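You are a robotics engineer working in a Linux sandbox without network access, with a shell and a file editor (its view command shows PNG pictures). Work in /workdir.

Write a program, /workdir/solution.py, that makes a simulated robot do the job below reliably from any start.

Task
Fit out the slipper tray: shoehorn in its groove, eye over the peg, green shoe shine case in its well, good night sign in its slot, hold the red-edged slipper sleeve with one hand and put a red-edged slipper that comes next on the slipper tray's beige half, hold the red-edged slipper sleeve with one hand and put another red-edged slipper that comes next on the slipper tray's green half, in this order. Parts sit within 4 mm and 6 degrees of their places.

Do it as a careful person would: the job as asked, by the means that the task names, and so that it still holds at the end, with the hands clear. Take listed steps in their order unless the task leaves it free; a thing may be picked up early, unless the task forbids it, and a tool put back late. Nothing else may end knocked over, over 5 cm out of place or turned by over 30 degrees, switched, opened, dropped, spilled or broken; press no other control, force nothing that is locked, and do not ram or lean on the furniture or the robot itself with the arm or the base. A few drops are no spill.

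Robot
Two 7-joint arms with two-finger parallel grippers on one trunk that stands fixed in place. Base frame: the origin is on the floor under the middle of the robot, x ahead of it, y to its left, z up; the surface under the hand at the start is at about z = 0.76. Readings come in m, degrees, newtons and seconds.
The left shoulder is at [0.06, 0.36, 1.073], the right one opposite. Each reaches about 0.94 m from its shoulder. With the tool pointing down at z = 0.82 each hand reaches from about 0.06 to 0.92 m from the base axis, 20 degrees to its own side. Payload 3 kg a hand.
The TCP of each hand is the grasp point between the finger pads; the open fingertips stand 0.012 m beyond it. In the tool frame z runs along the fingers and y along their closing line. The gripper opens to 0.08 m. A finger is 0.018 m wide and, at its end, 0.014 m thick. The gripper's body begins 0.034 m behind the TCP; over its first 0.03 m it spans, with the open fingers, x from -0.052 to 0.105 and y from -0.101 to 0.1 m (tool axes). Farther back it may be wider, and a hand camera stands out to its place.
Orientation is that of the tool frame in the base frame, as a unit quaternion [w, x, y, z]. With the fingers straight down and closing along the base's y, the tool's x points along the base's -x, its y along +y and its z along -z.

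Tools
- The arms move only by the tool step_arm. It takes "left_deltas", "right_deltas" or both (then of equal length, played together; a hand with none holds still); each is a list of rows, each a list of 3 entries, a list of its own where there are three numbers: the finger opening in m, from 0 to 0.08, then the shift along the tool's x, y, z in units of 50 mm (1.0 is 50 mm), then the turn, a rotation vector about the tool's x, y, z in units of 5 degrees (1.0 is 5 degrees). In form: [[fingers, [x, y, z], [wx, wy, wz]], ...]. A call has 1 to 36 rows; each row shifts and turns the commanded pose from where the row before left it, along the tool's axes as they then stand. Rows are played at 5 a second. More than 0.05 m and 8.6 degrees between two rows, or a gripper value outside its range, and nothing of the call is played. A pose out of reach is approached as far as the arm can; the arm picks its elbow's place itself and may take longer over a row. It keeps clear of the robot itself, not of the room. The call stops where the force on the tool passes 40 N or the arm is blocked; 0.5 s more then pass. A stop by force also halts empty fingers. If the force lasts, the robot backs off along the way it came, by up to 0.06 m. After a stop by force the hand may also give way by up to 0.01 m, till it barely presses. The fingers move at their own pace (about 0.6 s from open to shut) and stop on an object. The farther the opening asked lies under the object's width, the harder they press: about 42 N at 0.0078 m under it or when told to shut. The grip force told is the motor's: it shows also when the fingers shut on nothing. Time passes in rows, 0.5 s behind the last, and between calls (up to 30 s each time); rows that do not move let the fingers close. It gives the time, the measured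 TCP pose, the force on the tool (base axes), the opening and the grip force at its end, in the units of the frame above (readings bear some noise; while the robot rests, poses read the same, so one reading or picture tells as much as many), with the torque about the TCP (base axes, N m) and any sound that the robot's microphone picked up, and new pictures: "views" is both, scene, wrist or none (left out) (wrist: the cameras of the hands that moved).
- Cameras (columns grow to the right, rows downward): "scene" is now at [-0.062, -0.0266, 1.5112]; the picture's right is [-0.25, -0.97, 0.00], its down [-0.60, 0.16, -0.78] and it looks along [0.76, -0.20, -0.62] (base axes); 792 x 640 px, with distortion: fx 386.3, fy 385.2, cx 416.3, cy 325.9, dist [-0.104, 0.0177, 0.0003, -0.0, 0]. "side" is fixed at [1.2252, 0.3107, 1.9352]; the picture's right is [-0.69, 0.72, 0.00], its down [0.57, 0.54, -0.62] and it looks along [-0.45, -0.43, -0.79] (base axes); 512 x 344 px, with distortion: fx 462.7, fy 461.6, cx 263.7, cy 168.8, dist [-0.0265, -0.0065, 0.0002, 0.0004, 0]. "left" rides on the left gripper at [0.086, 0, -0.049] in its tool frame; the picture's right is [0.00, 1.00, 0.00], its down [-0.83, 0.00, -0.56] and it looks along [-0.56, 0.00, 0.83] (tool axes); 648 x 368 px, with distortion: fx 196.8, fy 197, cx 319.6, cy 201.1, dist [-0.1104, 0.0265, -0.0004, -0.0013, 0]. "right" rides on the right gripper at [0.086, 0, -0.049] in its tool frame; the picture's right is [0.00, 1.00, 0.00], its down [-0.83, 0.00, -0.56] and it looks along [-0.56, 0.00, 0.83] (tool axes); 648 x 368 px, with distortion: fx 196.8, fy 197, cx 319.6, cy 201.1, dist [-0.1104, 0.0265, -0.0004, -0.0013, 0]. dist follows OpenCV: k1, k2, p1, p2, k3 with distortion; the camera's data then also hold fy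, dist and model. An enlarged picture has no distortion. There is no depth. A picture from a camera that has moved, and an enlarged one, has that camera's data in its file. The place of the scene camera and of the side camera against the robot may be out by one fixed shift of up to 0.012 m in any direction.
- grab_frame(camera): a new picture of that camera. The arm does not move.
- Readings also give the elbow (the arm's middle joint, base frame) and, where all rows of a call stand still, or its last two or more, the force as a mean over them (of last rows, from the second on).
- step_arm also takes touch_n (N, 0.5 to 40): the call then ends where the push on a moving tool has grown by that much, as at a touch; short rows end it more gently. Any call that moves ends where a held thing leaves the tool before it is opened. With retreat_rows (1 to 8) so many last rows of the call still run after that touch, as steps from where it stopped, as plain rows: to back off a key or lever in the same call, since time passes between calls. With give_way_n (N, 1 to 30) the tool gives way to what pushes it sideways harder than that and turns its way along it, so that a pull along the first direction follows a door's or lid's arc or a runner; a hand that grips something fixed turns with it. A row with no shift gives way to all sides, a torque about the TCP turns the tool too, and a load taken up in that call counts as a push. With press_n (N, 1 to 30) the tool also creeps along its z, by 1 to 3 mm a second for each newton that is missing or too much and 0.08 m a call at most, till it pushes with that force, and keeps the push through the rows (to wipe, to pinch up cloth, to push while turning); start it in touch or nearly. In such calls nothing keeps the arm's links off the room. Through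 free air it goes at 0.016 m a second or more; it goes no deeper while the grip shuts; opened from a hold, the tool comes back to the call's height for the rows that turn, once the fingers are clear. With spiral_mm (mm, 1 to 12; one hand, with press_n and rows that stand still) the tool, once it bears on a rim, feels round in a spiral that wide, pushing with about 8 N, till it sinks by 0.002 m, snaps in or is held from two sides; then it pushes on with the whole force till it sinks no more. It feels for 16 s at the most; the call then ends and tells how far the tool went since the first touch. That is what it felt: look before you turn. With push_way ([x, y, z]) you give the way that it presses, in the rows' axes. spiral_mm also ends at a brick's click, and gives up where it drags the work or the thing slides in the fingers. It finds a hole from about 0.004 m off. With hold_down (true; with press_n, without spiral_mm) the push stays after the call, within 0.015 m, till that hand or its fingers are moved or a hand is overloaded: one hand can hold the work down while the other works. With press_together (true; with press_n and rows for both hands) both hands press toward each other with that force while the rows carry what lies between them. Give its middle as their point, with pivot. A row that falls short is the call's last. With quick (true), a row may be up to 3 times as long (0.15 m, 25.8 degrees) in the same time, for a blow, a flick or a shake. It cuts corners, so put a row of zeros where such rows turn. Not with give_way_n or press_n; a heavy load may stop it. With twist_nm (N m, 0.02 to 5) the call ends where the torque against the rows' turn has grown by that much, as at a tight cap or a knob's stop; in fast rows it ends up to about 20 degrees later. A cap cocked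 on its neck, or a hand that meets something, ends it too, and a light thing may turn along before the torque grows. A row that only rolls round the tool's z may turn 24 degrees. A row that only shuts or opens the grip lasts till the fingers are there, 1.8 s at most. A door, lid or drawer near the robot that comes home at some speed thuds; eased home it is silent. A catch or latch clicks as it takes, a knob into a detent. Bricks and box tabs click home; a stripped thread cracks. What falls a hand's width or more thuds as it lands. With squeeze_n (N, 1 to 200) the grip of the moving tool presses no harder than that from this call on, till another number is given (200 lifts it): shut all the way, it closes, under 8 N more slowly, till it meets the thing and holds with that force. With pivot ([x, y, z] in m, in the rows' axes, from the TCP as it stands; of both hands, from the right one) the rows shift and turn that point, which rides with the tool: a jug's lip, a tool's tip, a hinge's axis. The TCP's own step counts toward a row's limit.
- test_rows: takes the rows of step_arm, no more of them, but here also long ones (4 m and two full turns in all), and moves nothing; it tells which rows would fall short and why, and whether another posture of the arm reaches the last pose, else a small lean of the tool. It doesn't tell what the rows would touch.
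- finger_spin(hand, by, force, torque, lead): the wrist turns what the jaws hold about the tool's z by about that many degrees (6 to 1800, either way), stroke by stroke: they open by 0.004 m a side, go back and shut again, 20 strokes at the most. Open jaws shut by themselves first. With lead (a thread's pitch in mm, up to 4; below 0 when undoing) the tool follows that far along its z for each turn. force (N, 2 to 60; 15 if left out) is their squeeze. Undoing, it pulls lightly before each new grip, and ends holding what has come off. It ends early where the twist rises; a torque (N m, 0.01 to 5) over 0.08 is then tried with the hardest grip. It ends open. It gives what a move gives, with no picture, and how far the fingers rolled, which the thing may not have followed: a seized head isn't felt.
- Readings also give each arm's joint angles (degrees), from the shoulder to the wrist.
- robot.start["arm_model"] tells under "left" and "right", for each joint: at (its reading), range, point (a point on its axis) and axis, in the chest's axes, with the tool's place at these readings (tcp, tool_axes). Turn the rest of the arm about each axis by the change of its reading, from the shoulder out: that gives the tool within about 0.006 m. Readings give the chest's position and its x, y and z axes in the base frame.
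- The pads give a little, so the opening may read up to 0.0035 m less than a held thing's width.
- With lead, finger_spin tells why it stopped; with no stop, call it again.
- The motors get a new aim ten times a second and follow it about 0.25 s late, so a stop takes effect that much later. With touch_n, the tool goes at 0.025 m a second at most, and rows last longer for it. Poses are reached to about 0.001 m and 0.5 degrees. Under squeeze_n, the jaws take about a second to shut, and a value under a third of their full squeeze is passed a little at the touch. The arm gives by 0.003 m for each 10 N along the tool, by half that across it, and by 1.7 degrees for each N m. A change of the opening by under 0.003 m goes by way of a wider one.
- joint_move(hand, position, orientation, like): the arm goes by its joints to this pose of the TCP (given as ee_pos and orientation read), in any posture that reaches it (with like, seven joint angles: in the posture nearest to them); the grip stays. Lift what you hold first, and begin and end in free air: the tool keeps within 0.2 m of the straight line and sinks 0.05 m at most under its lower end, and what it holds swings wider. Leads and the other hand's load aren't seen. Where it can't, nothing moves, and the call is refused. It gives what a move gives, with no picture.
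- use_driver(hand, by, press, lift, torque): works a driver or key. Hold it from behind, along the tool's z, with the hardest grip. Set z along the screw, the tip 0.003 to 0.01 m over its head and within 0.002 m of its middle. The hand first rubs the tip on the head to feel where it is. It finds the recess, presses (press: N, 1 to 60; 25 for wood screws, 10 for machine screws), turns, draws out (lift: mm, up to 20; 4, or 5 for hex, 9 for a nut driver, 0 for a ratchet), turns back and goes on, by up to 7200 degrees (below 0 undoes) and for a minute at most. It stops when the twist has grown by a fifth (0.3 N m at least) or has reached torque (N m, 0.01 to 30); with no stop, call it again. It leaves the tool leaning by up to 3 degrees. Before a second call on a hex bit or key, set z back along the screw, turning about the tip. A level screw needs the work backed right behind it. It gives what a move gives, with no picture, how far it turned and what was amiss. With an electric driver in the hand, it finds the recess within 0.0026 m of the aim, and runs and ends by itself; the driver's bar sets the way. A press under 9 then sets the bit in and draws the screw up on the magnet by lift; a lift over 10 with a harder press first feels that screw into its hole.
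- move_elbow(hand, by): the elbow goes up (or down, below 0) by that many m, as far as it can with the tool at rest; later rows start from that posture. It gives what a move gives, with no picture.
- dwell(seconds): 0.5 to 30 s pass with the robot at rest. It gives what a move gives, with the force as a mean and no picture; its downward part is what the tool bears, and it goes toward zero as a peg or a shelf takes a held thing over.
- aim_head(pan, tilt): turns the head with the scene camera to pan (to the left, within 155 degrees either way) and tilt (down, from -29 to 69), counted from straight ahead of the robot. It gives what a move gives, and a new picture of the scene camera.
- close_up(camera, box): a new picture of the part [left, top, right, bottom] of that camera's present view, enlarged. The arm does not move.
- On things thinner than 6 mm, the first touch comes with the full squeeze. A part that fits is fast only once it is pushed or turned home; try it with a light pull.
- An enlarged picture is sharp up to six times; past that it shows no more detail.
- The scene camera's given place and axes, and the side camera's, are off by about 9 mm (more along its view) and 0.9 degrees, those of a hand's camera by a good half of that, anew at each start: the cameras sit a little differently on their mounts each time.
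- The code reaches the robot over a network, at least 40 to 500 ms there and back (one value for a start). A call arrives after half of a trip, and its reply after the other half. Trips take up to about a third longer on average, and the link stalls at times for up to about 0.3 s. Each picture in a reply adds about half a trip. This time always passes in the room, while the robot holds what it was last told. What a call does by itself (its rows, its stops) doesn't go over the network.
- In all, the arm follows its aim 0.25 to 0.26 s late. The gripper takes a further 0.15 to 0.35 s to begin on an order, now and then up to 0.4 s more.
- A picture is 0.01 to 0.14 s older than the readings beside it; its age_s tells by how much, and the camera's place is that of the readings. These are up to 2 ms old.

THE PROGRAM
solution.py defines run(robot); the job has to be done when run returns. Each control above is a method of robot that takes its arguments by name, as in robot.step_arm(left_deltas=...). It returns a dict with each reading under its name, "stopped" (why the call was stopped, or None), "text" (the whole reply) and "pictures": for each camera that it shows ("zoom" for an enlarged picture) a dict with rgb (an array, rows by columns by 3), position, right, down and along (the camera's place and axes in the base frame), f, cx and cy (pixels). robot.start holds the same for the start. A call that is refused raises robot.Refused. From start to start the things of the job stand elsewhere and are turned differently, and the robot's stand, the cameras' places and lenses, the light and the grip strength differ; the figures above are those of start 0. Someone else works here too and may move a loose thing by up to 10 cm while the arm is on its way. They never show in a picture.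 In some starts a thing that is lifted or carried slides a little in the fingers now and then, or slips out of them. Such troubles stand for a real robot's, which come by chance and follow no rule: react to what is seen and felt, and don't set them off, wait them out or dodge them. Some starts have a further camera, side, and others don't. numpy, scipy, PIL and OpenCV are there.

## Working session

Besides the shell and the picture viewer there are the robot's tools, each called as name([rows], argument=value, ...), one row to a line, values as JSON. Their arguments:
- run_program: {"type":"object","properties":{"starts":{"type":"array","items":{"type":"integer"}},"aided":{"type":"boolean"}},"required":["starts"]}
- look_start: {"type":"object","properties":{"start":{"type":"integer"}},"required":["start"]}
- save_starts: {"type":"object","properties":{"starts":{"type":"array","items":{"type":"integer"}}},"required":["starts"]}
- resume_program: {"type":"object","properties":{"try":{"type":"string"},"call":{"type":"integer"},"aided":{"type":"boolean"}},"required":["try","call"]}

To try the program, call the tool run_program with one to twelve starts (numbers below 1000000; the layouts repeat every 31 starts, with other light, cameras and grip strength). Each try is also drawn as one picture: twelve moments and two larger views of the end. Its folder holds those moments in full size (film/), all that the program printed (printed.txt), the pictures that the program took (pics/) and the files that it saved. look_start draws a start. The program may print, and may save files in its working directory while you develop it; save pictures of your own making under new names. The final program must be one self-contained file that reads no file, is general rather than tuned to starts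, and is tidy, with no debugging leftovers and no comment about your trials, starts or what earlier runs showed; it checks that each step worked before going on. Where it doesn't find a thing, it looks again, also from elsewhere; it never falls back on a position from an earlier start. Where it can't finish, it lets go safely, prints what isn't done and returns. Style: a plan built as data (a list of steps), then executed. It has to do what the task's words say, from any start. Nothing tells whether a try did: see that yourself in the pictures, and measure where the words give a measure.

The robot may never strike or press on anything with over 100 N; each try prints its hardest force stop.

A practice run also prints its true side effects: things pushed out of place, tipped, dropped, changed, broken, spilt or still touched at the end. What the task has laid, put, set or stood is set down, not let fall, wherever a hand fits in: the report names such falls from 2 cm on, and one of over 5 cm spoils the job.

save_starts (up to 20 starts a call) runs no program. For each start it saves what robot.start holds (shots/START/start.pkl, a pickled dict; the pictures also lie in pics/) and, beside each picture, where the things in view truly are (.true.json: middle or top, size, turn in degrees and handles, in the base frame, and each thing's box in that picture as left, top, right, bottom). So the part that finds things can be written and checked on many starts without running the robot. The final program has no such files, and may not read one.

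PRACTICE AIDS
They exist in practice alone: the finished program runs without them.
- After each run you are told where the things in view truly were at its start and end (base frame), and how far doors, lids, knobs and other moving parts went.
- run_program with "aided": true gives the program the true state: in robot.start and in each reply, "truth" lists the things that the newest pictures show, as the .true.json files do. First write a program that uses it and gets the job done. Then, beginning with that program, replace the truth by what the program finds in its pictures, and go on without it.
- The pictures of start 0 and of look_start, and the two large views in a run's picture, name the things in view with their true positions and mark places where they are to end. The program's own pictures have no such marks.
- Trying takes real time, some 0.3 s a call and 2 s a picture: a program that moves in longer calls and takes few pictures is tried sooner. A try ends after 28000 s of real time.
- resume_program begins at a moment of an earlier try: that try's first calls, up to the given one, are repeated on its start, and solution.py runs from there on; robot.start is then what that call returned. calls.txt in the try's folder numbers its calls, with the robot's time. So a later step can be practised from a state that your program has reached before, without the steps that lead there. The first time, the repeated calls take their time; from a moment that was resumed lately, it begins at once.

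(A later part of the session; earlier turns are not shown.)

```bash
cd /workdir; cat src/d_job.py
```

```text
# ---------------------------------------------------------------- looking and moving about

DESK = (0.36, 1.08, -0.8, 0.55)
SURVEYS = [((0.68, -0.2), 0, 22), ((0.62, -0.42), 0, 25), ((0.62, 0.05), 25, 15), ((0.6, -0.15), 90, 25),
           ((0.6, 0.15), -90, 42), ((0.85, -0.25), 0, 0)]
LEFT_REST, RIGHT_REST = tool((0.5, 0.47, 1.08)), tool((0.52, -0.36, 1.02), 90)
HALF_TURN = frame(yaw=180)


class Desk:
    """What the robot knows of the desk, and how it looks and moves there."""

    def __init__(self, robot):
        readings = dict(robot.start)
        self.robot = robot
        self.left, self.right = Arm(robot, "left", readings), Arm(robot, "right", readings)
        self.mount, self.offset = np.eye(4), np.zeros(3)
        self.table = 0.76
        self.places, self.in_tray = {}, set()
        self.held, self.in_hand, self.target = None, None, None

    def look(self, points=None):
        """The right hand's picture, and an enlarged one round points."""
        def view(picture):
            seen = View(picture, self.right.pose, self.mount, self.offset)
            if not self.held:
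                seen.hide_fingers(self.right.width)
            return seen

        views = [view(self.robot.grab_frame(camera="right")["pictures"]["right"])]
        if points is not None:
            size = np.array(views[0].clear.shape[::-1])
            pixels = np.clip(views[0].pixels(points), 0, size)
            half = size * np.clip((np.ptp(pixels, axis=0) / size).max() / 2 + 0.025, 1 / 12, 0.4)
            middle = np.clip((pixels.min(0) + pixels.max(0)) / 2, half, size - half)
            frame_box = np.r_[middle - half, middle + half].astype(int).tolist()
            views.append(view(self.robot.close_up(camera="right", box=frame_box)["pictures"]["zoom"]))
        return views

    def spot(self, view, thing, area=DESK):
        """The thing's pose if the picture shows it, else None."""
        alike = SLIPPERS + [SLEEVE] if thing in SLIPPERS else (TRAY, HORN) if thing in (CASE, SIGN) else ()
        others = [corners for other in alike if other in self.places for corners in other.corners(self.places[other])]
        best, best_match = None, thing.least_match
        for score, pose in search(view, thing.patches, self.table, area, thing.cell, thing.turns, others)[:6]:
            if score > 0.25:
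                pose, share = fit([view], thing.edges, shifted(pose, z=thing.stands_on), (0.008, 0.004, 0.002),
                                  tolerance=max(thing.tolerance, 0.0003))
                if score + share > best_match:
                    best, best_match = pose, score + share
        return best

    def note(self, view, *things):
        for thing in things:
            pose = self.spot(view, thing)
            if pose is not None:
                self.places[thing] = pose
                if thing is SIGN:
                    self.places[HOLDER] = at_height(pose, self.table)

    def survey(self, *things):
        """Look over the desk from one place after another till the first of the things is found."""
        self.places.pop(things[0], None)
        for (x, y), yaw, tilt in SURVEYS:
            self.travel(self.in_reach(looking((x, y, self.table), 0.38, yaw, tilt)))
            view = self.look()[0]
            self.note(view, *things)
            if things[0] in self.places:
                return view
        raise Setback(f"the {things[0].name} is nowhere to be seen")

    def in_reach(self, pose, spare=0.02):
        """The pose, drawn toward the right shoulder till the arm gets there with reach to spare."""
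        for _ in range(200):
            if self.right.spare_reach(pose) >= spare:
                break
            pose = shifted(pose, *(0.003 * (SHOULDERS["right"] - pose[:3, 3])[:2]))
        return pose

    def obstacles(self, *but):
        return np.vstack([np.zeros((1, 3))] + [thing.points(pose) for thing, pose in self.places.items() if thing not in but])

    def way(self, start, goal):
        """Up, across and down, as low as keeps the right hand and its load well over everything."""
        boxes, points = hand_boxes(self.right.opening), self.obstacles(self.held)
        points = points[np.r_[True, points[1:, 2] > self.table + 0.024]]

        def clear(pose):
            if lowest(boxes, pose) < self.table + 0.048 or gap(boxes, pose, points) < 0.012:
                return False
            return not self.held or (lowest(self.held.boxes, pose @ self.in_hand) > self.table + 0.036
                                     and gap(self.held.boxes, pose @ self.in_hand, points) > 0.012)

        for height in self.table + np.arange(0.06, 0.2, 0.01):
            ends = [at_height(pose, max(height, pose[2, 3])) for pose in (start, goal)]
            spare = min(0.015, *map(self.right.spare_reach, ends))
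            if all(clear(self.in_reach(pose, spare)) for pose in between(*ends, pace=0.02)):
                break
        up = [ends[0]] if height > start[2, 3] else []
        down = [goal] if height > goal[2, 3] else []
        return up + [self.in_reach(pose, spare) for pose in between(*ends, pace=0.9 * ROW_SHIFT)] + down

    def travel(self, goal, **options):
        self.right.move(*self.way(self.right.aim, goal), **options)


# ---------------------------------------------------------------- the tray and its parts

CALIBRATION_VIEWS = [(0, 0, 0.24), (90, 10, 0.25), (135, 42, 0.22), (180, 26, 0.2)]
PART_SQUEEZE = 35
STAGE = frame((-0.066, -0.07, MAT), -90)
FAR_REACHES = [HORN.seat @ HORN.grips[0][0], SIGN.seat @ SIGN.grips[0][0], BEIGE_SLIPPER.seat @ tool((0, 0, TIP), roll=-4)]


def set_aside(pose, distance):
    """The tool pose, shifted level and away from its camera."""
    return shifted(pose, *(-distance * pose[:2, 0] / norm(pose[:2, 0])))


class Fitter(Desk):
    """Seats the shoehorn, the case and the sign."""

    def calibrate(self):
        """Find the tray, and learn from its emblems how the hand camera really sits."""
        self.left.move(LEFT_REST)
        views = [self.survey(TRAY)]
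        tray = self.places[TRAY]
        for yaw, tilt, distance in CALIBRATION_VIEWS:
            self.travel(self.in_reach(looking(carry(tray, (-0.015, 0, 0)), distance, yaw, tilt)), rest=1)
            views += self.look()
        sightings = {}
        for view in views:
            pose = self.spot(view, TRAY)
            if pose is not None and apart(pose, tray)[0] < 0.035:
                pose, _ = fit([view], RINGS, pose, (0.009, 0.005, 0.002), (0.02, 0.02, 0.01, 0.02, 0.02, 0.1))
                sightings[view] = view.edges(RINGS, pose, 0.0015)
        if len(sightings) < 4:
            raise Setback("the tray's emblems were not seen from enough sides")
        slack = np.array([0.01, 0.01, 0.01, 0.02, 0.02, 0.02, 0.05, 0.05, 0.02, 0.001, 0.001, 0.2])

        def misses(change):
            for view in sightings:
                view.mount = twist((change * slack)[:6])
            pose = tray @ twist((change * slack)[6:])
            return np.concatenate([view.misses(seen, pose)[seen[4]] for view, seen in sightings.items()])

        change = least_squares(lambda c: np.r_[misses(c), c], np.zeros(12), loss="soft_l1").x
        if np.percentile(abs(misses(change)), 85) > 2.5:
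            raise Setback("the pictures of the tray do not agree")
        offset = np.median([(view.given - view.hand @ CAMERA_IN_TOOL)[:3, 3] for view in views], axis=0)
        self.mount, self.offset = twist((change * slack)[:6]), self.offset + offset
        tray = shifted(tray @ twist((change * slack)[6:]), *-offset)
        self.places[TRAY], self.table = frame(tray[:3, 3], heading(tray)), tray[2, 3]
        views[0].mount, views[0].given = self.mount, shifted(views[0].given, *-offset)
        self.note(views[0], HORN, CASE, SIGN, SLEEVE)

    def set_tray(self, pose):
        pose = frame((*pose[:2, 3], self.table), heading(pose))
        for thing in self.in_tray:
            self.places[thing] = pose @ inv(self.places[TRAY]) @ self.places[thing]
        self.places[TRAY] = pose

    def check_tray(self, views, may_travel=True):
        """Measure the tray anew; if it is not near where it was, find it again. True if it had stayed."""
        for view, (thing, pose) in product(views, self.places.items()):
            for corners in thing.corners(pose) if thing is not TRAY else ():
                view.hide(corners)
        fits = []
        for x, y in ((0, 0), (0.007, 0), (-0.007, 0), (0, 0.007), (0, -0.007)):
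            fits.append(fit(views, TRAY.edges, shifted(self.places[TRAY], x, y), (0.004, 0.002, 0.001), ON_TABLE))
            if fits[-1][1] > 0.82:
                break
        pose, share = max(fits, key=lambda result: result[1])
        if share < 0.62:
            if not may_travel:
                return False
            known = self.places[TRAY]
            try:
                self.survey(TRAY)
                pose = self.places[TRAY]
            finally:
                self.places[TRAY] = known
        self.set_tray(pose)
        return share >= 0.62

    def shortfall(self):
        """How far the tray has to come toward the robot for the hand to reach its far side."""
        for distance in np.arange(0, 0.2, 0.001):
            tray = shifted(self.places[TRAY], x=-distance)
            if all(self.right.spare_reach(tray @ pose) > 0.009 for pose in FAR_REACHES):
                break
        return distance

    def draw_tray(self):
        """Draw the tray nearer with the fingertips on its mat, no farther than is needed."""
        arm, lag = self.right, 0.007
        for _ in range(5):
            if self.shortfall() < 0.005:
                return
            spot = self.places[TRAY] @ tool((-0.035, 0.033, MAT + TIP + 0.002), 180, 12)
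            arm.opening = 0.0
            self.travel(shifted(spot, z=0.045))
            if not self.check_tray(self.look()):
                continue
            before, distance = self.places[TRAY], self.shortfall()
            arm.move(shifted(spot, z=0.005))
            arm.feel(0.008)
            arm.press(5, rest=2)
            arm.press(5, shifted(arm.pose, x=-distance - lag))
            arm.nudge(z=0.08)
            self.set_tray(shifted(before, x=-distance))
            self.check_tray(self.look())
            lag = np.clip(lag + distance - (before - self.places[TRAY])[0, 3], 0, 0.012)
        raise Setback("the tray does not come within reach")

    def choose_grip(self, part):
        """The grip that takes the part to its seat with room for the hand, else one that takes it to the mat,
        to be laid the right way round. Gives the part's pose, the grip, the width and where the part goes."""
        arm, points = self.right, self.obstacles(part)
        poses = [self.places[part]] + [self.places[part] @ HALF_TURN] * part.two_way
        options = []
        for grips, target, extra in ((part.grips, part.seat, 0), (part.spare_grips, STAGE, 100)):
            for pose, (rank, (grip, width)) in product(poses, enumerate(grips)):
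                start, end = pose @ grip, self.places[TRAY] @ target @ grip
                boxes = hand_boxes(min(width + 0.014, WIDE_OPEN))
                room = min([gap(boxes, shifted(start, z=z), points) for z in (0, 0.015, 0.03)]
                           + [gap(boxes[4:], end, points)])
                turning = abs(tool_angles(start)[0] - tool_angles(end)[0])
                spare = min(map(arm.spare_reach, (start, end, set_aside(shifted(end, z=0.03), part.aside))))
                if spare > 0.002 and room > -0.002:
                    cost = extra + 0.3 * rank + turning / 90 + 300 * max(0, 0.008 - room) + 200 * (room < 0.002)
                    cost += 100 * max(0, 0.02 - spare)
                    options.append((cost, pose, grip, width, target))
        for _, pose, grip, width, target in sorted(options, key=lambda option: option[0])[:12]:
            start, end = pose @ grip, self.places[TRAY] @ target @ grip
            if arm.can(*self.way(arm.pose, start), shifted(start, z=0.05), shifted(end, z=0.04), end):
                return pose, grip, width, target
        raise Setback(f"there is no way to grip the {part.name}")

    def examine(self, views, part, expected):
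        """The pose of a part that lies near the expected one in pictures from close by, else None."""
        top = frame((expected @ part.top)[:3, 3], heading(expected))
        for lean in part.leans:
            pose, share = fit(views, part.near_edges, top @ frame(tilt=lean) @ inv(part.top), (0.005, 0.003, 0.0015, 0.001),
                              LEANING if part is SIGN else FLAT)
            if share > 0.72:
                return pose
        return None

    def pick(self, part):
        """Grip the part and lift it."""
        arm = self.right
        for _ in range(5):
            if part not in self.places:
                self.survey(part, *(thing for thing in (HORN, CASE, SIGN, SLEEVE) if thing is not part))
            pose, grip, width, self.target = self.choose_grip(part)
            arm.opening = min(width + 0.014, WIDE_OPEN)
            self.travel(shifted(pose @ grip, z=0.05))
            views = self.look(carry(pose, part.near_edges[:, :3]))
            seen = self.examine(views, part, pose)
            if seen is None:
                del self.places[part]
                self.note(views[0], part)
                continue
            self.places[part] = seen
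            if apart(seen @ grip, pose @ grip)[0] < 0.006 and abs(heading(inv(seen) @ pose)) < 5:
                break
        else:
            raise Setback(f"the {part.name} does not stay where it is seen")
        goal = seen @ grip
        above = min(0.04, seen[2, 3] + part.height + 0.003 - lowest(hand_boxes(arm.opening), goal))
        arm.move(shifted(goal, z=above))
        if arm.feel(above, force=5, pace=0.004):
            raise Setback(f"the fingers met something on their way down to the {part.name}")
        arm.grip(0.0, rows=2, squeeze_n=PART_SQUEEZE)
        if abs(arm.width - width + 0.001) > 0.004:
            raise Setback(f"the fingers did not close on the {part.name}")
        loose = inv(arm.pose) @ seen
        self.held, self.in_hand = part, shifted(loose, y=-loose[1, 3])
        if part is SIGN and part not in self.in_tray:
            self.places[HOLDER] = frame((*seen[:2, 3], self.table), heading(seen))
        del self.places[part]
        self.in_tray.discard(part)
        arm.nudge(z=0.016, pace=0.008)

    def gauge(self):
        """Measure how the held part sits in the fingers, and where the tray is. True if the tray had stayed."""
        arm, part = self.right, self.held
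        if not arm.holds:
            raise Setback(f"the {part.name} slipped out of the fingers")
        edges = moved(part.held_edges, self.in_hand)
        opening = self.places[TRAY] @ at_height(part.seat, part.rim) @ inv(part.top)
        views = self.look(np.vstack([carry(arm.pose, edges[:, :3]), carry(opening, part.edges[:, :3])]))
        pose, share = fit(views, edges, arm.pose, (0.005, 0.003, 0.0015, 0.001), BETWEEN_PADS)
        if share < 0.5:
            raise Setback(f"the {part.name} cannot be made out in the fingers")
        self.in_hand = inv(arm.pose) @ pose @ self.in_hand
        for view, corners in product(views, part.corners(arm.pose @ self.in_hand)):
            view.hide(corners)
            view.hide_fingers(arm.width)
        return self.check_tray(views)

    def over_seat(self, height):
        """The tool pose that has the held part over its seat, its underside at that height in the tray."""
        return self.places[TRAY] @ at_height(self.held.seat, height) @ inv(self.in_hand)

    def let_go(self):
        arm, part = self.right, self.held
        self.places[part] = arm.pose @ self.in_hand
        self.in_tray.add(part)
        arm.grip(min(arm.width + 0.009, WIDE_OPEN), rows=2)
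        self.held = None
        arm.nudge(z=0.04, pace=0.015)

    def insert(self):
        """Bring the held part to its seat, line it up by sight and lower it in by touch."""
        arm, part = self.right, self.held
        clear = PEG + 0.009 if part is not SIGN else BLOCK + 0.009
        for _ in range(8):
            hover = set_aside(self.over_seat(clear), part.aside)
            if apart(arm.pose, hover)[0] > 0.06:
                self.travel(hover, rest=1)
            else:
                arm.move(at_height(arm.aim, hover[2, 3]), hover, pace=0.012, rest=1)
            if not self.gauge():
                continue
            goal = self.over_seat(part.entry + 0.002)
            arm.move(at_height(goal, arm.aim[2, 3]), goal, pace=0.01)
            arm.trim(goal)
            fingers_low = goal[2, 3] - lowest(hand_boxes(arm.width), goal) + self.table + part.rim + 0.0005
            home = max(self.over_seat(part.seat[2, 3] - 0.001)[2, 3], fingers_low)
            arm.feel(goal[2, 3] - home, pace=0.0015)
            if arm.pose[2, 3] < home + 0.0035:
                return self.let_go()
        raise Setback(f"the {part.name} does not go into its seat")

    def lay_down(self):
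        arm = self.right
        self.travel(shifted(self.places[TRAY] @ STAGE @ inv(self.in_hand), z=0.006))
        arm.feel(0.007)
        self.let_go()

    def is_seated(self, part):
        """Look from where the hand is whether the part lies in its seat."""
        seat = self.places[TRAY] @ part.seat
        views = self.look(carry(seat, part.near_edges[:, :3]))
        pose, share = fit(views, part.near_edges, seat, (0.005, 0.003, 0.0015, 0.001), FREE)
        self.places[part] = pose
        self.check_tray(views)
        distance, angle = apart(self.places[TRAY] @ part.seat @ part.top, pose @ part.top)
        self.places[part] = pose
        return share > 0.6 and distance < 0.0035 and angle < 5

    def fit_part(self, part):
        if not self.held:
            self.draw_tray()
            self.pick(part)
        if self.target is STAGE:
            self.lay_down()
            self.pick(part)
        if self.target is STAGE:
            raise Setback(f"the {part.name} cannot be taken the right way round")
        self.insert()
        if not self.is_seated(part):
            raise Setback(f"the {part.name} does not lie right in its seat")
```

```bash
cd /workdir; cat src/e_slippers.py
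```

```text
# ---------------------------------------------------------------- the slippers

# In the sleeve's frame: where its film is pinched, and where that pinch is then held,
# raised to make the mouth gape and drawn back to make room in front of it.
FILM_PINCH = tool((0.284, 0, 0.045), 180)
FILM_HELD = tool((0.354, 0, 0.11), 180)
MOUTH_ROOM = np.array([[(0.002, -0.06, 0), (0.12, 0.06, 0.1)]])
HEEL_INSIDE, HEEL_OUTSIDE, TOE_OUTSIDE = 0.12, 0.035, 0.03

HEEL_GRIP, HEEL_SQUEEZE = tool((0.004, 0, TIP)), 22
BESIDE_HEEL = box((0.004, 0.01, 0.016), (-0.052, 0.052), (0,))
SAGGING = (0.01, 0.01, 0.0005, 0.005, 0.05, 0.2)
LYING = (0.01, 0.01, 0.01, 0.03, 0.1, 0.2)
BETWEEN_TIPS = (0.005, 0.002, 0.002, 0.05, 0.1, 0.1)

# A slipper swings in the grip on its heel, so its toe trails till it hangs. The heel's ways, as (ahead, height):
# up from where the toe is free, and down to the seat, gliding backward so that the toe lands and leans forward.
RISE = [(0.06, 0.19), (0.11, 0.24), (0.17, 0.32)]
GLIDE = [(0.24, 0.315), (0.24, 0.284), (0.09, 0.263), (0, 0.238), (-0.06, 0.197), (-0.1, 0.14), (-0.05, 0.07)]


class Job(Fitter):
    """Also lays out the slippers."""

    def __init__(self, robot):
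        super().__init__(robot)
        self.sleeve_home, self.sleeve_stand, self.heel = None, None, None

    def find_sleeve(self):
        """Look down on the sleeve. Once it has been handled, only its closed end is as it was."""
        if SLEEVE not in self.places:
            self.survey(SLEEVE)
        for _ in range(2):
            self.travel(self.in_reach(self.places[SLEEVE] @ tool((0.03, 0, 0.2), 180, 42)), rest=1)
            view = self.look()[0]
            pose = self.spot(view, SLEEVE)
            if pose is None and self.sleeve_home is not None:
                pose = scan(view, SLEEVE_END, self.sleeve_home, (0.12, 0.08), range(-20, 21, 4), cell=0.003)
            if pose is not None:
                self.places[SLEEVE] = pose
                return pose, view
            self.survey(SLEEVE)
        raise Setback("the slipper sleeve cannot be made out")

    def pinch_film(self, spot):
        """Press the left fingertips on the film and gather a fold, anew till they shut on it firmly."""
        arm = self.left
        for _ in range(4):
            arm.opening = 0.03
            arm.move(spot, rest=2)
            arm.feel(0.035, pace=0.004)
            arm.press(6, rest=4)
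            arm.opening = 0.0
            arm.press(6, rest=6)
            if arm.holds and arm.squeeze > 15 and arm.width < 0.003:
                return

    def hold_sleeve(self):
        """Pinch the sleeve's closed end with the left hand and raise it."""
        arm = self.left
        arm.opening, self.right.opening = 0.03, 0.0
        if arm.pose[2, 3] < LEFT_REST[2, 3] - 0.01:
            arm.move(at_height(arm.aim, self.table + 0.2), LEFT_REST)
        sleeve, before = self.find_sleeve()
        arm.move(shifted(sleeve @ FILM_PINCH, z=0.1), sleeve @ FILM_PINCH)
        (was, _), (now, share) = (fit([view], SLEEVE.edges, sleeve, (0.008, 0.004, 0.002), tolerance=SLEEVE.tolerance)
                                  for view in (before, self.look()[0]))
        if apart(now, was)[0] > 0.01 or (share < 0.4 and self.sleeve_home is None):
            raise Setback("the slipper sleeve does not lie where it was seen")
        self.pinch_film(sleeve @ FILM_PINCH)
        if self.sleeve_home is None:
            self.sleeve_home = sleeve
            for back in np.arange(0, 0.1, 0.005):
                self.sleeve_stand = sleeve @ frame((back, 0, 0))
                if gap(MOUTH_ROOM, self.sleeve_stand, self.obstacles(SLEEVE)) > 0:
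                    break
            self.heel = self.sleeve_stand @ frame((HEEL_INSIDE, 0, 0))
        goal = self.sleeve_stand @ FILM_HELD
        arm.move(at_height(shifted(arm.aim, *0.3 * (goal - arm.aim)[:3, 3]), goal[2, 3]), goal, pace=0.015)
        self.places[SLEEVE] = goal @ inv(at_height(FILM_PINCH, FILM_HELD[2, 3]))
        self.check_hold()

    def check_hold(self):
        if not self.left.holds:
            raise Setback("the sleeve is not in the left hand")

    def in_sleeve(self, pose):
        """How far along the sleeve a pose lies, if it is in line with it; else far ahead of it."""
        along, across, _ = (inv(self.sleeve_stand) @ pose)[:3, 3]
        return along if abs(across) < 0.08 else -1.0

    def heel_guesses(self, slipper):
        yield self.heel
        try:
            self.survey(slipper)
            yield self.places.pop(slipper)
        except Setback:
            pass
        for along in (0.08, -0.04, -0.16):
            yield self.sleeve_stand @ frame((along, 0, 0))

    def find_heel(self, slipper):
        """Look down on the heel of the next slipper, first where it is expected. Gives the pictures."""
        self.right.opening = 0.0
        for guess in self.heel_guesses(slipper):
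            guess = frame((*guess[:2, 3], self.table + SOLE / 2), heading(guess))
            self.travel(self.in_reach(guess @ tool((-0.05, 0, 0.11), 180, 30)), rest=1)
            views = self.look(carry(guess, box((-0.05, 0.09), (-0.06, 0.06), (0,))))
            pose = scan(views[0], HEEL, guess, (0.08, 0.06), range(-24, 25, 6))
            pose, share = fit(views, HEEL, pose, (0.004, 0.002), SAGGING, slipper.tolerance)
            if share > 0.7:
                self.heel = frame(pose[:3, 3], heading(pose))
                return views
        raise Setback("no slipper's heel is to be seen")

    def is_bare(self, view):
        """Whether the heel lies clear of the film, with room for the fingers beside it."""
        beside = np.median(redness(view, carry(at_height(self.heel, self.table), BESIDE_HEEL)).reshape(-1, 2), axis=0)
        return self.in_sleeve(self.heel) < (0.06 if beside.min() > 0.3 else 0.0)

    def drag_heel(self):
        """Reach into the sleeve's mouth, press on the heel with shut fingers and draw it out."""
        arm, heel = self.right, at_height(self.heel, self.table)
        drag = -max(self.in_sleeve(heel) - HEEL_OUTSIDE, 0.02) * self.sleeve_stand[:3, 0]
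        arm.move(heel @ tool((-0.065, 0, 0.038), 180, 30))
        arm.move(heel @ tool((0.014, 0, 0.038), 180, 30), pace=0.012)
        arm.feel(0.025, force=2)
        arm.press(7, rest=4)
        arm.press(7, shifted(arm.aim, *drag), pace=0.006)
        arm.nudge(*heel[:3, :3] @ (-0.01, 0, 0.02), pace=0.01)
        self.heel = shifted(heel, *drag)
        self.check_hold()

    def pinch_heel(self, slipper, views):
        """Take the heel by its sides, low enough to hold it and high enough to miss what lies under it.
        The fingers barely span it, so they come down behind it and slide on."""
        arm, behind = self.right, shifted(HEEL_GRIP, x=-0.01, z=-0.001)
        arm.opening = WIDE_OPEN
        self.travel(self.in_reach(self.heel @ shifted(behind, z=0.05), spare=0.004), rest=1)
        views = views + self.look(carry(self.heel, HEEL[:, :3]))
        pose, share = fit(views, HEEL, self.heel, (0.005, 0.003, 0.0015), LYING, tolerance=0.0004)
        if share < 0.6:
            raise Setback("the heel does not stay where it is seen")
        self.heel = frame((*pose[:2, 3], max(pose[2, 3], self.table)), heading(pose))
        above = self.heel @ shifted(behind, z=0.011)
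        arm.move(above, pace=0.02)
        arm.trim(above)
        touched = arm.feel(0.011, pace=0.0015)
        if arm.pose[2, 3] > above[2, 3] - 0.0075:
            raise Setback("the fingers met something on their way down to the heel")
        arm.move(at_height(self.heel @ HEEL_GRIP, arm.aim[2, 3] + 0.0004 * touched), pace=0.004)
        arm.grip(0.0, rows=4, squeeze_n=HEEL_SQUEEZE)
        if not 0.064 < arm.width < 0.078:
            raise Setback("the fingers did not close on the heel")
        self.held, self.in_hand = slipper, inv(at_height(HEEL_GRIP, arm.pose[2, 3] - self.heel[2, 3]))

    def hoisted(self, lying, ahead, height):
        """The tool pose that has the held heel so far from where it would lie, tilted half as much as the slipper."""
        slope = np.degrees(np.arcsin(min(height / SLIPPER_LENGTH, 1)))
        return self.in_reach(lying @ frame((ahead, 0, height), tilt=slope / 2) @ inv(self.in_hand), spare=0.01)

    def draw_out(self):
        """Lift the heel, going backward till the toe has left the sleeve, and on till the slipper hangs."""
        arm, lying = self.right, self.right.aim @ self.in_hand
        back = max(self.in_sleeve(lying) + SLIPPER_LENGTH - TOE_OUTSIDE, 0)
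        for share, height, pace in ((0.035, 0.015, 0.008), (0.45, 0.06, 0.015), (0.9, 0.12, 0.015)):
            arm.move(self.hoisted(lying, -share * back, height), pace=pace)
            self.heel = at_height(arm.pose @ self.in_hand, lying[2, 3])
            if share < 0.5 and not self.left.holds:
                self.put_down()
                self.check_hold()
        arm.move(*(self.hoisted(lying, ahead - back, height) for ahead, height in RISE), pace=0.02)

    def spread(self):
        """Let the hanging slipper down on its half of the mat, toe first."""
        seat = self.places[TRAY] @ self.held.seat
        self.right.move(*(self.hoisted(seat, *station) for station in GLIDE), self.over_half(0.008), pace=0.02, rest=1)

    def over_half(self, height):
        """The tool pose that has the held heel over its place, leaning no more than the reach asks for."""
        for roll in range(0, -10, -1):
            pose = self.places[TRAY] @ self.held.seat @ frame((0, 0, height), roll=roll) @ inv(self.in_hand)
            if self.right.spare_reach(pose) > 0.008:
                break
        return pose

    def gauge_slipper(self):
        """Measure how the slipper is shifted and turned in the fingers, and where the tray is."""
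        arm = self.right
        expected = arm.pose @ self.in_hand
        views = self.look(carry(expected, INSOLE[:, :3]))
        for view in views:
            view.hide_fingers(arm.width)
        pose, share = fit(views, INSOLE, expected, (0.01, 0.005, 0.003, 0.0015), BETWEEN_TIPS, self.held.tolerance)
        if share > 0.5:
            change = inv(expected) @ pose
            self.in_hand = self.in_hand @ frame((*change[:2, 3], 0), heading(change))
        for view, corners in product(views, self.held.corners(pose)):
            view.hide(corners)
        self.check_tray(views, may_travel=False)

    def settle(self):
        """Line the slipper up on its half and lay the heel down."""
        arm = self.right
        self.gauge_slipper()
        arm.move(self.over_half(0.005), pace=0.004)
        arm.trim(self.over_half(0.005))
        self.put_down(0.006)

    def put_down(self, depth=None):
        """Lower what the right hand holds till it rests, and let go."""
        arm = self.right
        if depth is None:
            depth = lowest(self.held.boxes[:1], arm.pose @ self.in_hand) - self.table + 0.01
        arm.feel(depth, force=2, pace=0.0015 if depth < 0.02 else 0.004)
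        if self.held in SLIPPERS:
            self.heel = arm.pose @ self.in_hand
        arm.grip(min(arm.width + 0.014, WIDE_OPEN), rows=3)
        self.held = None
        arm.nudge(z=0.05, pace=0.02)

    def lies_right(self, slipper):
        seat = self.places[TRAY] @ slipper.seat
        self.travel(self.in_reach(looking(carry(seat, (0.1, 0, 0)), 0.24, 90, 20)), rest=1)
        views = self.look(carry(seat, INSOLE[:, :3]))
        laid = frame((*self.heel[:2, 3], seat[2, 3]), heading(self.heel))
        self.heel, share = fit(views, INSOLE, laid, (0.008, 0.004, 0.002), FREE, slipper.tolerance)
        for view, corners in product(views, slipper.corners(self.heel)):
            view.hide(corners)
        self.check_tray(views)
        off = inv(self.places[TRAY] @ slipper.seat) @ self.heel
        return share > 0.6 and norm(carry(off, (0.13, 0, 0))[:2] - (0.13, 0)) < 0.004 and abs(heading(off)) < 3

    def lay_slipper(self, slipper):
        if self.held:
            self.spread()
        else:
            if not self.left.holds:
                self.hold_sleeve()
            for _ in range(4):
                views = self.find_heel(slipper)
                if self.is_bare(views[0]):
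                    break
                self.drag_heel()
            else:
                raise Setback("the heel does not come out of the sleeve")
            self.pinch_heel(slipper, views)
            if np.all(np.less(apart(self.heel, self.places[TRAY] @ slipper.seat), (0.04, 20))):
                self.right.nudge(z=0.01, pace=0.005)
            else:
                self.draw_out()
                self.spread()
        self.settle()
        if not self.lies_right(slipper):
            raise Setback(f"the {slipper.name} does not lie right")
        self.places[slipper] = self.heel
        self.in_tray.add(slipper)
        self.heel = self.sleeve_stand @ frame((0.07, 0, 0))

    def return_sleeve(self):
        """Lay the sleeve down where it was."""
        arm = self.left
        if arm.holds:
            arm.move(at_height(self.sleeve_home @ FILM_PINCH, arm.aim[2, 3]), self.sleeve_home @ FILM_PINCH, pace=0.015)
            arm.feel(0.026, pace=0.004)
        arm.grip(0.04, rows=3)
        arm.move(at_height(arm.aim, LEFT_REST[2, 3]), pace=0.03)

    def regroup(self):
        """After a setback: note what the right hand has lost, and get it clear."""
        arm = self.right
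        if self.held and not arm.holds:
            if self.held in SLIPPERS:
                self.heel = arm.pose @ self.in_hand
            self.held = None
        if self.held in SLIPPERS and arm.pose[2, 3] < self.table + 0.2:
            self.put_down()
        if not self.held:
            if arm.opening == 0 and arm.width > 0.0007:
                arm.grip(min(arm.width + 0.014, WIDE_OPEN), rows=3)
            arm.move(at_height(arm.aim, max(arm.aim[2, 3], self.table + 0.09)), pace=0.02)

    def withdraw(self):
        """Let go of everything and bring both hands clear."""
        self.regroup()
        if self.held:
            self.put_down()
        self.return_sleeve()
        self.travel(RIGHT_REST)


# ---------------------------------------------------------------- the plan

@dataclass
class Step:
    text: str
    action: callable
    arguments: tuple = ()
    tries: int = 5


PLAN = [
    Step("find the slipper tray", Job.calibrate, tries=3),
    Step("put the shoehorn in its groove, eye over the peg", Job.fit_part, (HORN,)),
    Step("put the shoe shine case in its well", Job.fit_part, (CASE,)),
    Step("put the good night sign in its slot", Job.fit_part, (SIGN,)),
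    Step("hold the sleeve and put a slipper on the beige half", Job.lay_slipper, (BEIGE_SLIPPER,)),
    Step("hold the sleeve and put a slipper on the green half", Job.lay_slipper, (GREEN_SLIPPER,)),
]


def carry_out(job, step):
    """Try the step till it has worked. False if it never does."""
    for attempt in range(step.tries):
        try:
            if attempt:
                job.regroup()
            step.action(job, *step.arguments)
            return True
        except (Setback, job.robot.Refused) as setback:
            print(f"{step.text}: {setback}")
    return False


def run(robot):
    job = Job(robot)
    for number, step in enumerate(PLAN):
        if not carry_out(job, step):
            print("Not done:", "; ".join(rest.text for rest in PLAN[number:]))
            break
    else:
        print("The slipper tray is fitted out.")
    carry_out(job, Step("bring the hands clear", Job.withdraw, tries=3))
```

```bash
cd /workdir; cat src/dev.py src/t_all.py src/t_var.py src/t_slip.py src/t_rigid.py; cat tools/s.sh tools/dv.py tools/gf.py; ls runs | tail -5; nproc
```

```text
# ================================================================ DEV
import pickle as _pk, traceback as _tb, sys as _sys, time as _time
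np.set_printoptions(suppress=True,precision=1,linewidth=220)
_LOG=open('log.txt','w'); _S={'truth':{}, 'n':0,'clock':0,'views':[], 'all':[]}
_print0=print
def log(*a): _print0('%6.1f'%_S['clock'],*a,file=_LOG,flush=True)
def p6(P): return np.r_[P[:3,3]*1e3,turn_of(P)]
def tp(P): return np.r_[P[:3,3]*1e3,tool_angles(P)]
class _Rob:
    def __init__(s,r): s._r=r; s.start=r.start; s.Refused=r.Refused
    def __getattr__(s,n):
        f=getattr(s._r,n)
        def g(**k):
            r=f(**k); _S['n']+=1; _S['clock']=r.get('clock',_S['clock'])
            if r.get('truth'):
                seen=set()
                for t in r['truth']:
                    nm=t['name']
                    if nm=='red-edged slipper':
                        if nm not in seen: _S['truth'][nm]=[]
                        _S['truth'][nm].append(t); seen.add(nm)
                    else: _S['truth'][nm]=t
            who=_sys._getframe(1); names=[]
            while who and len(names)<5: names.append(who.f_code.co_name); who=who.f_back
            if n=='step_arm':
                for sd in('left','right'):
                    if sd+'_deltas' in k:
                        A=Arm(None,sd,r)
                        log('  #%d'%_S['n'],'<'.join(x for x in names if x not in('play','_play')),sd[0],len(k[sd+'_deltas']),tp(A.pose),'F',r[sd+'_wrist_force'],'w%.1f/%.1f g%.0f/%.0f'%(r['left_grip_width']*1e3,r['right_grip_width']*1e3,r['left_grip_force'],r['right_grip_force']),'q',np.round(r[sd+'_joint angles']).astype(int).tolist(),('STOP '+r['stopped'][:70]) if r['stopped'] else '', 'SOUND '+r['text'].split('sound')[1][:60] if 'sound' in r['text'] else '')
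            elif n=='test_rows':
                if 'every row is in reach' not in r['text']: log('  #%d test'%_S['n'],r['text'][:200].replace('\n',' '))
            return r
        return g
_fit0=fit
def fit(views,edges,pose,reaches,*a,**k):
    P,sh=_fit0(views,edges,pose,reaches,*a,**k); who=_sys._getframe(1).f_code.co_name
    if who not in('spot','calibrate'):
        log('    fit',who,'#%d'%_S['n'],'share %.2f'%sh,'change',p6(inv(pose)@P),'at',p6(P))
        for v in views: v.marks=getattr(v,'marks',[])+[(v.edges(edges,P,0.001),P,k.get('tolerance',0.00012))]
        for i,v in enumerate(views):
            im=np.clip(v.picture['rgb'][...,::-1]*1.4,0,255).astype(np.uint8).copy()
            for sg,Q,tol in v.marks:
                if len(sg[0]):
                    for u,m in zip(v.pixels(carry(Q,sg[0])),abs(v.misses(sg,Q,tol))): cv2.circle(im,(int(round(u[0]*16)),int(round(u[1]*16))),16,(0,255,255) if m<2.5 else (255,0,0),-1,cv2.LINE_AA,4)
            cv2.imwrite('v%03d_%d.jpg'%(v.n,i),im)
    return P,sh
_look0=Desk.look
def _look(self,*a,**k):
    V=_look0(self,*a,**k); who=_sys._getframe(1).f_code.co_name
    for v in V:
        v.n=_S['n']; _S['all'].append((who,_S['n'],{**{a:b for a,b in v.picture.items() if a!='rgb'},'jpg':cv2.imencode('.jpg',v.picture['rgb'],[1,97])[1]},self.right.pose,self.right.width+1*bool(self.held),(self.mount,self.offset),dict(_S['truth'])))
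    return V
Desk.look=_look
_spot0=Desk.spot
def _spot(self,view,thing,*a):
    P=_spot0(self,view,thing,*a); log('    spot',thing.name,None if P is None else p6(P)); return P
Desk.spot=_spot
def truth(*names):
    for n in names:
        t=_S['truth'].get(n)
        for t in (t if isinstance(t,list) else [t]):
            if t: log('    TRUE',{k:v for k,v in t.items() if k not in('size','box')})
def slips():
    out=[]
    for t in _S['truth'].get('red-edged slipper',[]):
        cs=np.array(t['corners']); i=min((norm(cs[i]-cs[(i+1)%4]),i) for i in range(4))[1]
        heel=(cs[i]+cs[(i+1)%4])/2; toe=(cs[(i+2)%4]+cs[(i+3)%4])/2; u=toe-heel
        out.append((heel,np.degrees(np.arctan2(u[1],u[0]))))
        log('    SLIP heel',heel*1e3,'toe',toe*1e3,'yaw %.1f'%out[-1][1],'mid',t['centre'],'roll %.0f'%(1e3*(cs[i]-cs[(i+1)%4])[2]))
    t=_S['truth'].get('red-edged slipper sleeve')
    if t: log('    SLEEVE',t['centre'],np.round(np.array(t.get('corners',[0]))*1e3).astype(int).tolist())
    return out
def dump(): _pk.dump(_S['all'],open('views.pkl','wb'))
_play0=Arm.play
def _play(self,rows,**k):
    aim=self.aim
    for _,s,t in rows: aim=aim@twist(np.r_[np.multiply(s,0.05),np.radians(t)*5])
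    r=_play0(self,rows,**k)
    if _S.get('lag',1): log('        lag',(self.pose-aim)[:3,3]*1e3,turn_of(self.pose@inv(aim)))
    return r
Arm.play=_play
_run0=run
def print(*a):
    log('PRINT',*a); _print0('%.0fs'%_S['clock'],str(a[0]).split(': ')[-1][:90])
_co0=carry_out
def carry_out(job,step):
    log('==',step.text); _S['job']=job; r=_co0(job,step)
    return r
def _wrap(name):
    f=getattr(Job,name)
    def g(self,*a,**k):
        r=f(self,*a,**k)
        log('  --',name,r if isinstance(r,(bool,np.bool_)) else '', 'heel',None if self.heel is None else p6(self.heel))
        if name in('find_heel','lies_right','gauge_slipper'): slips()
        return r
    setattr(Job,name,g)
for _n in ('find_heel','is_bare','pinch_heel','lies_right','gauge_slipper'): _wrap(_n)
_red0=redness
def redness(v,p):
    r=_red0(v,p); log('    redness',np.round(r*100)); return r
def run(robot):
    _S['lag']=0; _S['hash']=int(abs(robot.start['left_ee_pos'][0])*1e4+abs(robot.start['right_ee_pos'][1])*1e4+abs(robot.start['right_ee_pos'][2])*1e4); log('HASH',_S['hash']%4)
    try: _run0(_Rob(robot))
    except Exception: log(_tb.format_exc()); _print0(_tb.format_exc())
    _print0('clock',_S['clock']); dump()
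def _pinch(self,spot):
    arm=self.left
    for k in range(4):
        plain=(_S['hash']+k)%2
        arm.opening=0.03; arm.move(spot,rest=2); arm.feel(0.035,pace=0.004); arm.press(6,rest=4); t=_S['clock']
        if plain: arm.grip(0.0,rows=6)
        else: arm.opening=0.0; arm.press(6,rest=6)
        log('PINCH','plain' if plain else 'press','t%.1f w%.1f g%.0f'%(_S['clock']-t,arm.width*1e3,arm.squeeze))
        if arm.holds and arm.squeeze>15 and arm.width<0.003: return
Job.pinch_film=_pinch
def _peek(self,tag):
    if hasattr(self.robot._r,'pose'): return
    self.robot.grab_frame(camera='scene'); log('PEEK',tag,tp(self.right.pose),'w%.1f'%(self.right.width*1e3)); slips(); truth('sign holder')
_do0=Job.draw_out
def _do(self):
    _do0(self); _peek(self,'top')
Job.draw_out=_do
def _spread(self):
    seat=self.places[TRAY]@self.held.seat
    for a,b in ((0,2),(2,3),(3,6),(6,8)):
        self.right.move(*(self.hoisted(seat,*s) for s in GLIDE[a:b]),*[self.over_half(0.008)]*(b==8),pace=0.02,rest=int(b==8)); _peek(self,'glide%d'%b)
Job.spread=_spread
_ph0=Job.pinch_heel
def _ph(self,*a):
    global HEEL_SQUEEZE
    HEEL_SQUEEZE=(22,32)[_S['hash']//2%2]; return _ph0(self,*a)
Job.pinch_heel=_ph
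def run(robot):
    job=Fitter(_Rob(robot)); R,L=job.right,job.left
    def look(p=None):
        job.look(p); return slips()
    try:
        job.calibrate(); job.draw_tray(); R.opening=0.
        S=job.places[SLEEVE]
        job.travel(job.in_reach(looking(carry(S,(0.13,0,0)),0.3,-30,28)),rest=1)
        V=job.look(); S,sh=fit(V,SLEEVE.edges,S,(0.008,0.004,0.002),tolerance=0.0008); slips()
        ty=job.places[TRAY][1,3]; H={-0.175:0.0068}.get(round(ty,3),0.0068)
        L.opening=0.03; spot=S@tool((0.284,0,0.045),180)
        job.travel(S@tool((-0.08,0,0.13),180,30))
        L.move(shifted(spot,z=0.1),spot); L.feel(0.04,pace=0.004); L.press(6,rest=4); L.opening=0.; L.press(6,rest=6)
        up=S[:3,:3]@(0.02,0,0.08); L.nudge(*up,pace=0.015); L.nudge(*(S[:3,:3]@(0.05,0,0)),pace=0.015)
        R.move(S@tool((0.04,0,0.11),180,30),rest=1)
        sl=look(carry(S,box((0.05,0.2),(-0.07,0.07),(0,0.02)))); heel,yaw=max(sl,key=lambda s:s[0][2])
        F=frame((*heel[:2],job.table),yaw)
        R.move(F@tool((-0.065,0,0.038),180,30)); look(); R.move(F@tool((0.014,0,0.038),180,30),pace=0.012); look()
        R.feel(0.025,force=2); R.press(7,rest=4); R.press(7,shifted(R.aim,*(F[:3,:3]@(-0.085,0,0))),pace=0.006)
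        R.nudge(*(F[:3,:3]@(-0.01,0,0.02)),pace=0.01); R.nudge(z=0.05); look()
        F=F@frame((-0.085,0,0))
        for k,x in enumerate((0.066,-0.066)):
            R.opening=0.08
            job.travel(F@tool((0,0,0.07)),rest=1)
            sl=[s for s in look(carry(F,box((-0.015,0.06),(-0.045,0.045),(0,0.01)))) if s[0][0]<0.68]; heel,yaw=max(sl,key=lambda s:s[0][2])
            F=frame((*heel[:2],job.table),yaw); g=F@tool((0,0,TIP+(H if k==0 else 0)))
            R.move(shifted(g,z=0.016),pace=0.02); R.trim(g); R.feel(0.016+0.001*k); look()
            R.grip(0.,rows=6,squeeze_n=22); look()
            R.nudge(*(F[:3,:3]@(-0.01,0,0.015)),pace=0.008); look()
            R.nudge(*(F[:3,:3]@(-0.12,0,0.055)),pace=0.015); look()
            R.nudge(*(F[:3,:3]@(-0.16,0,0.10)),pace=0.02); look()
            G=job.places[TRAY]@frame((x,-0.129,MAT),90)@tool((0,0,TIP+0.002))
            R.move(at_height(G,R.aim[2,3]),pace=0.025); look()
            R.move(shifted(G,z=0.05),pace=0.02); look()
            R.move(G,pace=0.012); look()
            R.grip(0.08,rows=3); R.nudge(z=0.05,pace=0.02); look()
            R.move(job.in_reach(looking(carry(job.places[TRAY],(x,-0.02,0)),0.25,90,20)),rest=1); look()
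        job.travel(job.in_reach(looking(carry(S,(0.0,0,0)),0.3,45,10)),rest=1); look()
        L.nudge(*(S[:3,:3]@(-0.07,0,0)),pace=0.015); look(); L.nudge(z=-0.085,pace=0.015); L.grip(0.04,rows=3); L.nudge(z=0.1); look()
    except Exception: log(_tb.format_exc()); print(_tb.format_exc())
    dump()
def run(robot):
    job=Fitter(_Rob(robot))
    try:
        job.calibrate(); log('mount',p6(job.mount),job.table)
        for part,n in ((HORN,'shoehorn'),(CASE,'shoe shine case'),(SIGN,'good night sign')):
            log('==',part.name)
            try: job.fit_part(part); log('OK',part.name); print('OK',part.name)
            except Setback as e:
                log('FAIL',e); print('FAIL',e)
                if job.held: break
                job.right.grip(0.08 if part is SIGN else job.right.width+0.01); job.right.nudge(z=0.06)

            truth(n,"slipper tray's green half")
    except Exception: log(_tb.format_exc()); print(_tb.format_exc())
    dump()
#!/bin/bash
# s.sh run from-pattern n [grep -v pattern]
awk -v p="$2" '$0~p{f=1} f' /workdir/runs/$1/log.txt | sed -e 's/ q \[[^]]*\]//' -e 's/  */ /g' -e 's/\[ /[/g' -e 's,STOP stopped in,STOP,' -e 's,the force on the tool changed by as mu[a-z]*,touch,' -e 's,(right hand): ,,' -e 's/<g[<a-z_]*//' -e 's/<lay_slipper[<a-z_]*//' -e 's/^ *//' -e 's/ mid \[[^]]*\]//' -e 's/PRINT hold the sleeve and put a slipper on the/PRINT/' | grep -vE "${4:-^$}" | cut -c1-${W:-150} | head -${3:-60}
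import sys; sys.path.insert(0,'/workdir/tools')
import glob,os,time
for f in ['a_base','b_sight','c_things']:
    if os.path.exists(f'/workdir/src/{f}.py'): exec(compile(open(f'/workdir/src/{f}.py').read(),f,'exec'))
from dat import dat
from mont import mont
np.set_printoptions(suppress=True,precision=2,linewidth=200)
SS=(6,7,9,10,11,16,21,25,26,30)
def views(s,mount=np.eye(4)):
    out=[]
    for d in dat(s):
        v=View(d[2],d[3],mount,np.zeros(3)); v.hide_fingers(0.08); v.tag=d[0]; v.kind=d[1]; v.truth={t['name']:t for t in d[4]} if d[4] else out[-1].truth; v.hand=d[3]; out.append(v)
    return out
def drawv(v,items,gain=1.0,scale=1):
    im=np.clip(v.picture['rgb'][...,::-1]*float(gain),0,255).astype(np.uint8).copy(); im[v.clear==0]//=2
    im=cv2.resize(im,None,fx=scale,fy=scale,interpolation=cv2.INTER_CUBIC)
    for E,pose in items:
        sg=v.edges(E,pose,0.0008); m=abs(v.misses(sg,pose))
        if not len(m): continue
        for u,k in zip((v.pixels(carry(pose,sg[0]))+0.5)*scale-0.5,m):
            cv2.circle(im,(int(round(u[0]*16)),int(round(u[1]*16))),14,(0,255,255) if k<2.5 else (0,0,255),-1,cv2.LINE_AA,4)
    return im
def p6(P): return np.r_[P[:3,3]*1e3,turn_of(P)]
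import pickle
def rv(run):
    out=[]
    for who,n,p,hand,w,mount,T in pickle.load(open(f'/workdir/runs/{run}/views.pkl','rb')):
        p=dict(p); p['rgb']=cv2.imdecode(p.pop('jpg'),1); v=View(p,hand,*(mount if isinstance(mount,tuple) else (mount,np.zeros(3)))); (w<0.5 and v.hide_fingers(w)); v.who,v.n,v.hand,v.w,v.truth=who,n,hand,w,T; v.zoom='dist' not in p; out.append(v)
    return out
def wire(v,items,gain=1.4):
    im=np.clip(v.picture['rgb'][...,::-1]*float(gain),0,255).astype(np.uint8).copy()
    for pts,col in items:
        for u in v.pixels(pts):
            if abs(u).max()<3000: cv2.circle(im,(int(round(u[0]*16)),int(round(u[1]*16))),14,col,-1,cv2.LINE_AA,4)
    return im
# generic geometry fit
exec(open('/workdir/tools/dv.py').read())
def fixline(n):
    global line
    def line(a,b,o,spacing=0.003,**k): return edge(np.linspace(a,b,n+2)[1:-1],o,np.subtract(b,a)/norm(np.subtract(b,a)),**k)
def gfit(obs,model,g0,gs,sl,reaches=(0.002,0.001,0.001)):
    g0=np.array(g0)*1e-3; gs=np.array(gs)*1e-3; m=len(g0); n=len(obs); x=np.zeros(m+6*n); sl=np.array(sl)
    from scipy.sparse import lil_matrix
    for reach in reaches:
        S=[]; E=np.vstack(model(g0+x[:m]*gs))
        for i,(vs,P) in enumerate(obs):
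            Q=P@twist(x[m+6*i:m+6+6*i]*sl)
            for v in vs:
                sg=v.edges(E,Q,reach); idx=np.array([np.argmin(norm(E[:,:3]-p,axis=1)) for p in sg[0]],int); S.append((i,v,sg,idx))
        def res(x,split=False):
            E=np.vstack(model(g0+x[:m]*gs))
            out=[v.misses((E[idx,:3],)+sg[1:],obs[i][1]@twist(x[m+6*i:m+6+6*i]*sl)) for i,v,sg,idx in S]
            return out if split else np.r_[0.3*tamed(np.concatenate(out),1.5),x]
        J=lil_matrix((len(res(x)),len(x)),dtype=int); r=0
        for i,v,sg,idx in S: J[r:r+len(idx),:m]=1; J[r:r+len(idx),m+6*i:m+6+6*i]=1; r+=len(idx)
        for k in range(len(x)): J[r+k,k]=1
        x=least_squares(res,x,max_nfev=15,jac_sparsity=J).x
    print('geom',(g0+x[:m]*gs)*1e3)
    ends=np.cumsum([0]+[len(a) for a in model(g0)]); I=np.concatenate([s[3] for s in S]); R=np.concatenate(res(x,True))
    print('agree',['%d/%d'%((abs(R[(I>=a)&(I<b)])<2.5).sum(),((I>=a)&(I<b)).sum()) for a,b in zip(ends,ends[1:])])
    D=np.array([p6(twist(x[m+6*i:m+6+6*i]*sl)) for i in range(n)]); print('pose mean',D.mean(0),'sd',D.std(0))
    return g0+x[:m]*gs,[obs[i][1]@twist(x[m+6*i:m+6+6*i]*sl) for i in range(n)]
def groups(runs):
    for run in runs:
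        G={}
        for v in rv(run): G.setdefault(v.n,[]).append(v)
        for vs in G.values(): yield run,vs
def true_tray(T):
    g,b=T.get("slipper tray's green half"),T.get("slipper tray's beige half")
    if not g or not b: return None
    g,b=np.array(g['top']),np.array(b['top']); c=(g+b)/2
    return frame((c[0]+0.0005,c[1],0.76),np.degrees(np.arctan2(*(b-g)[1::-1])))
031_start49
031_start51
031_start52
031_start56
031_start59
2
```

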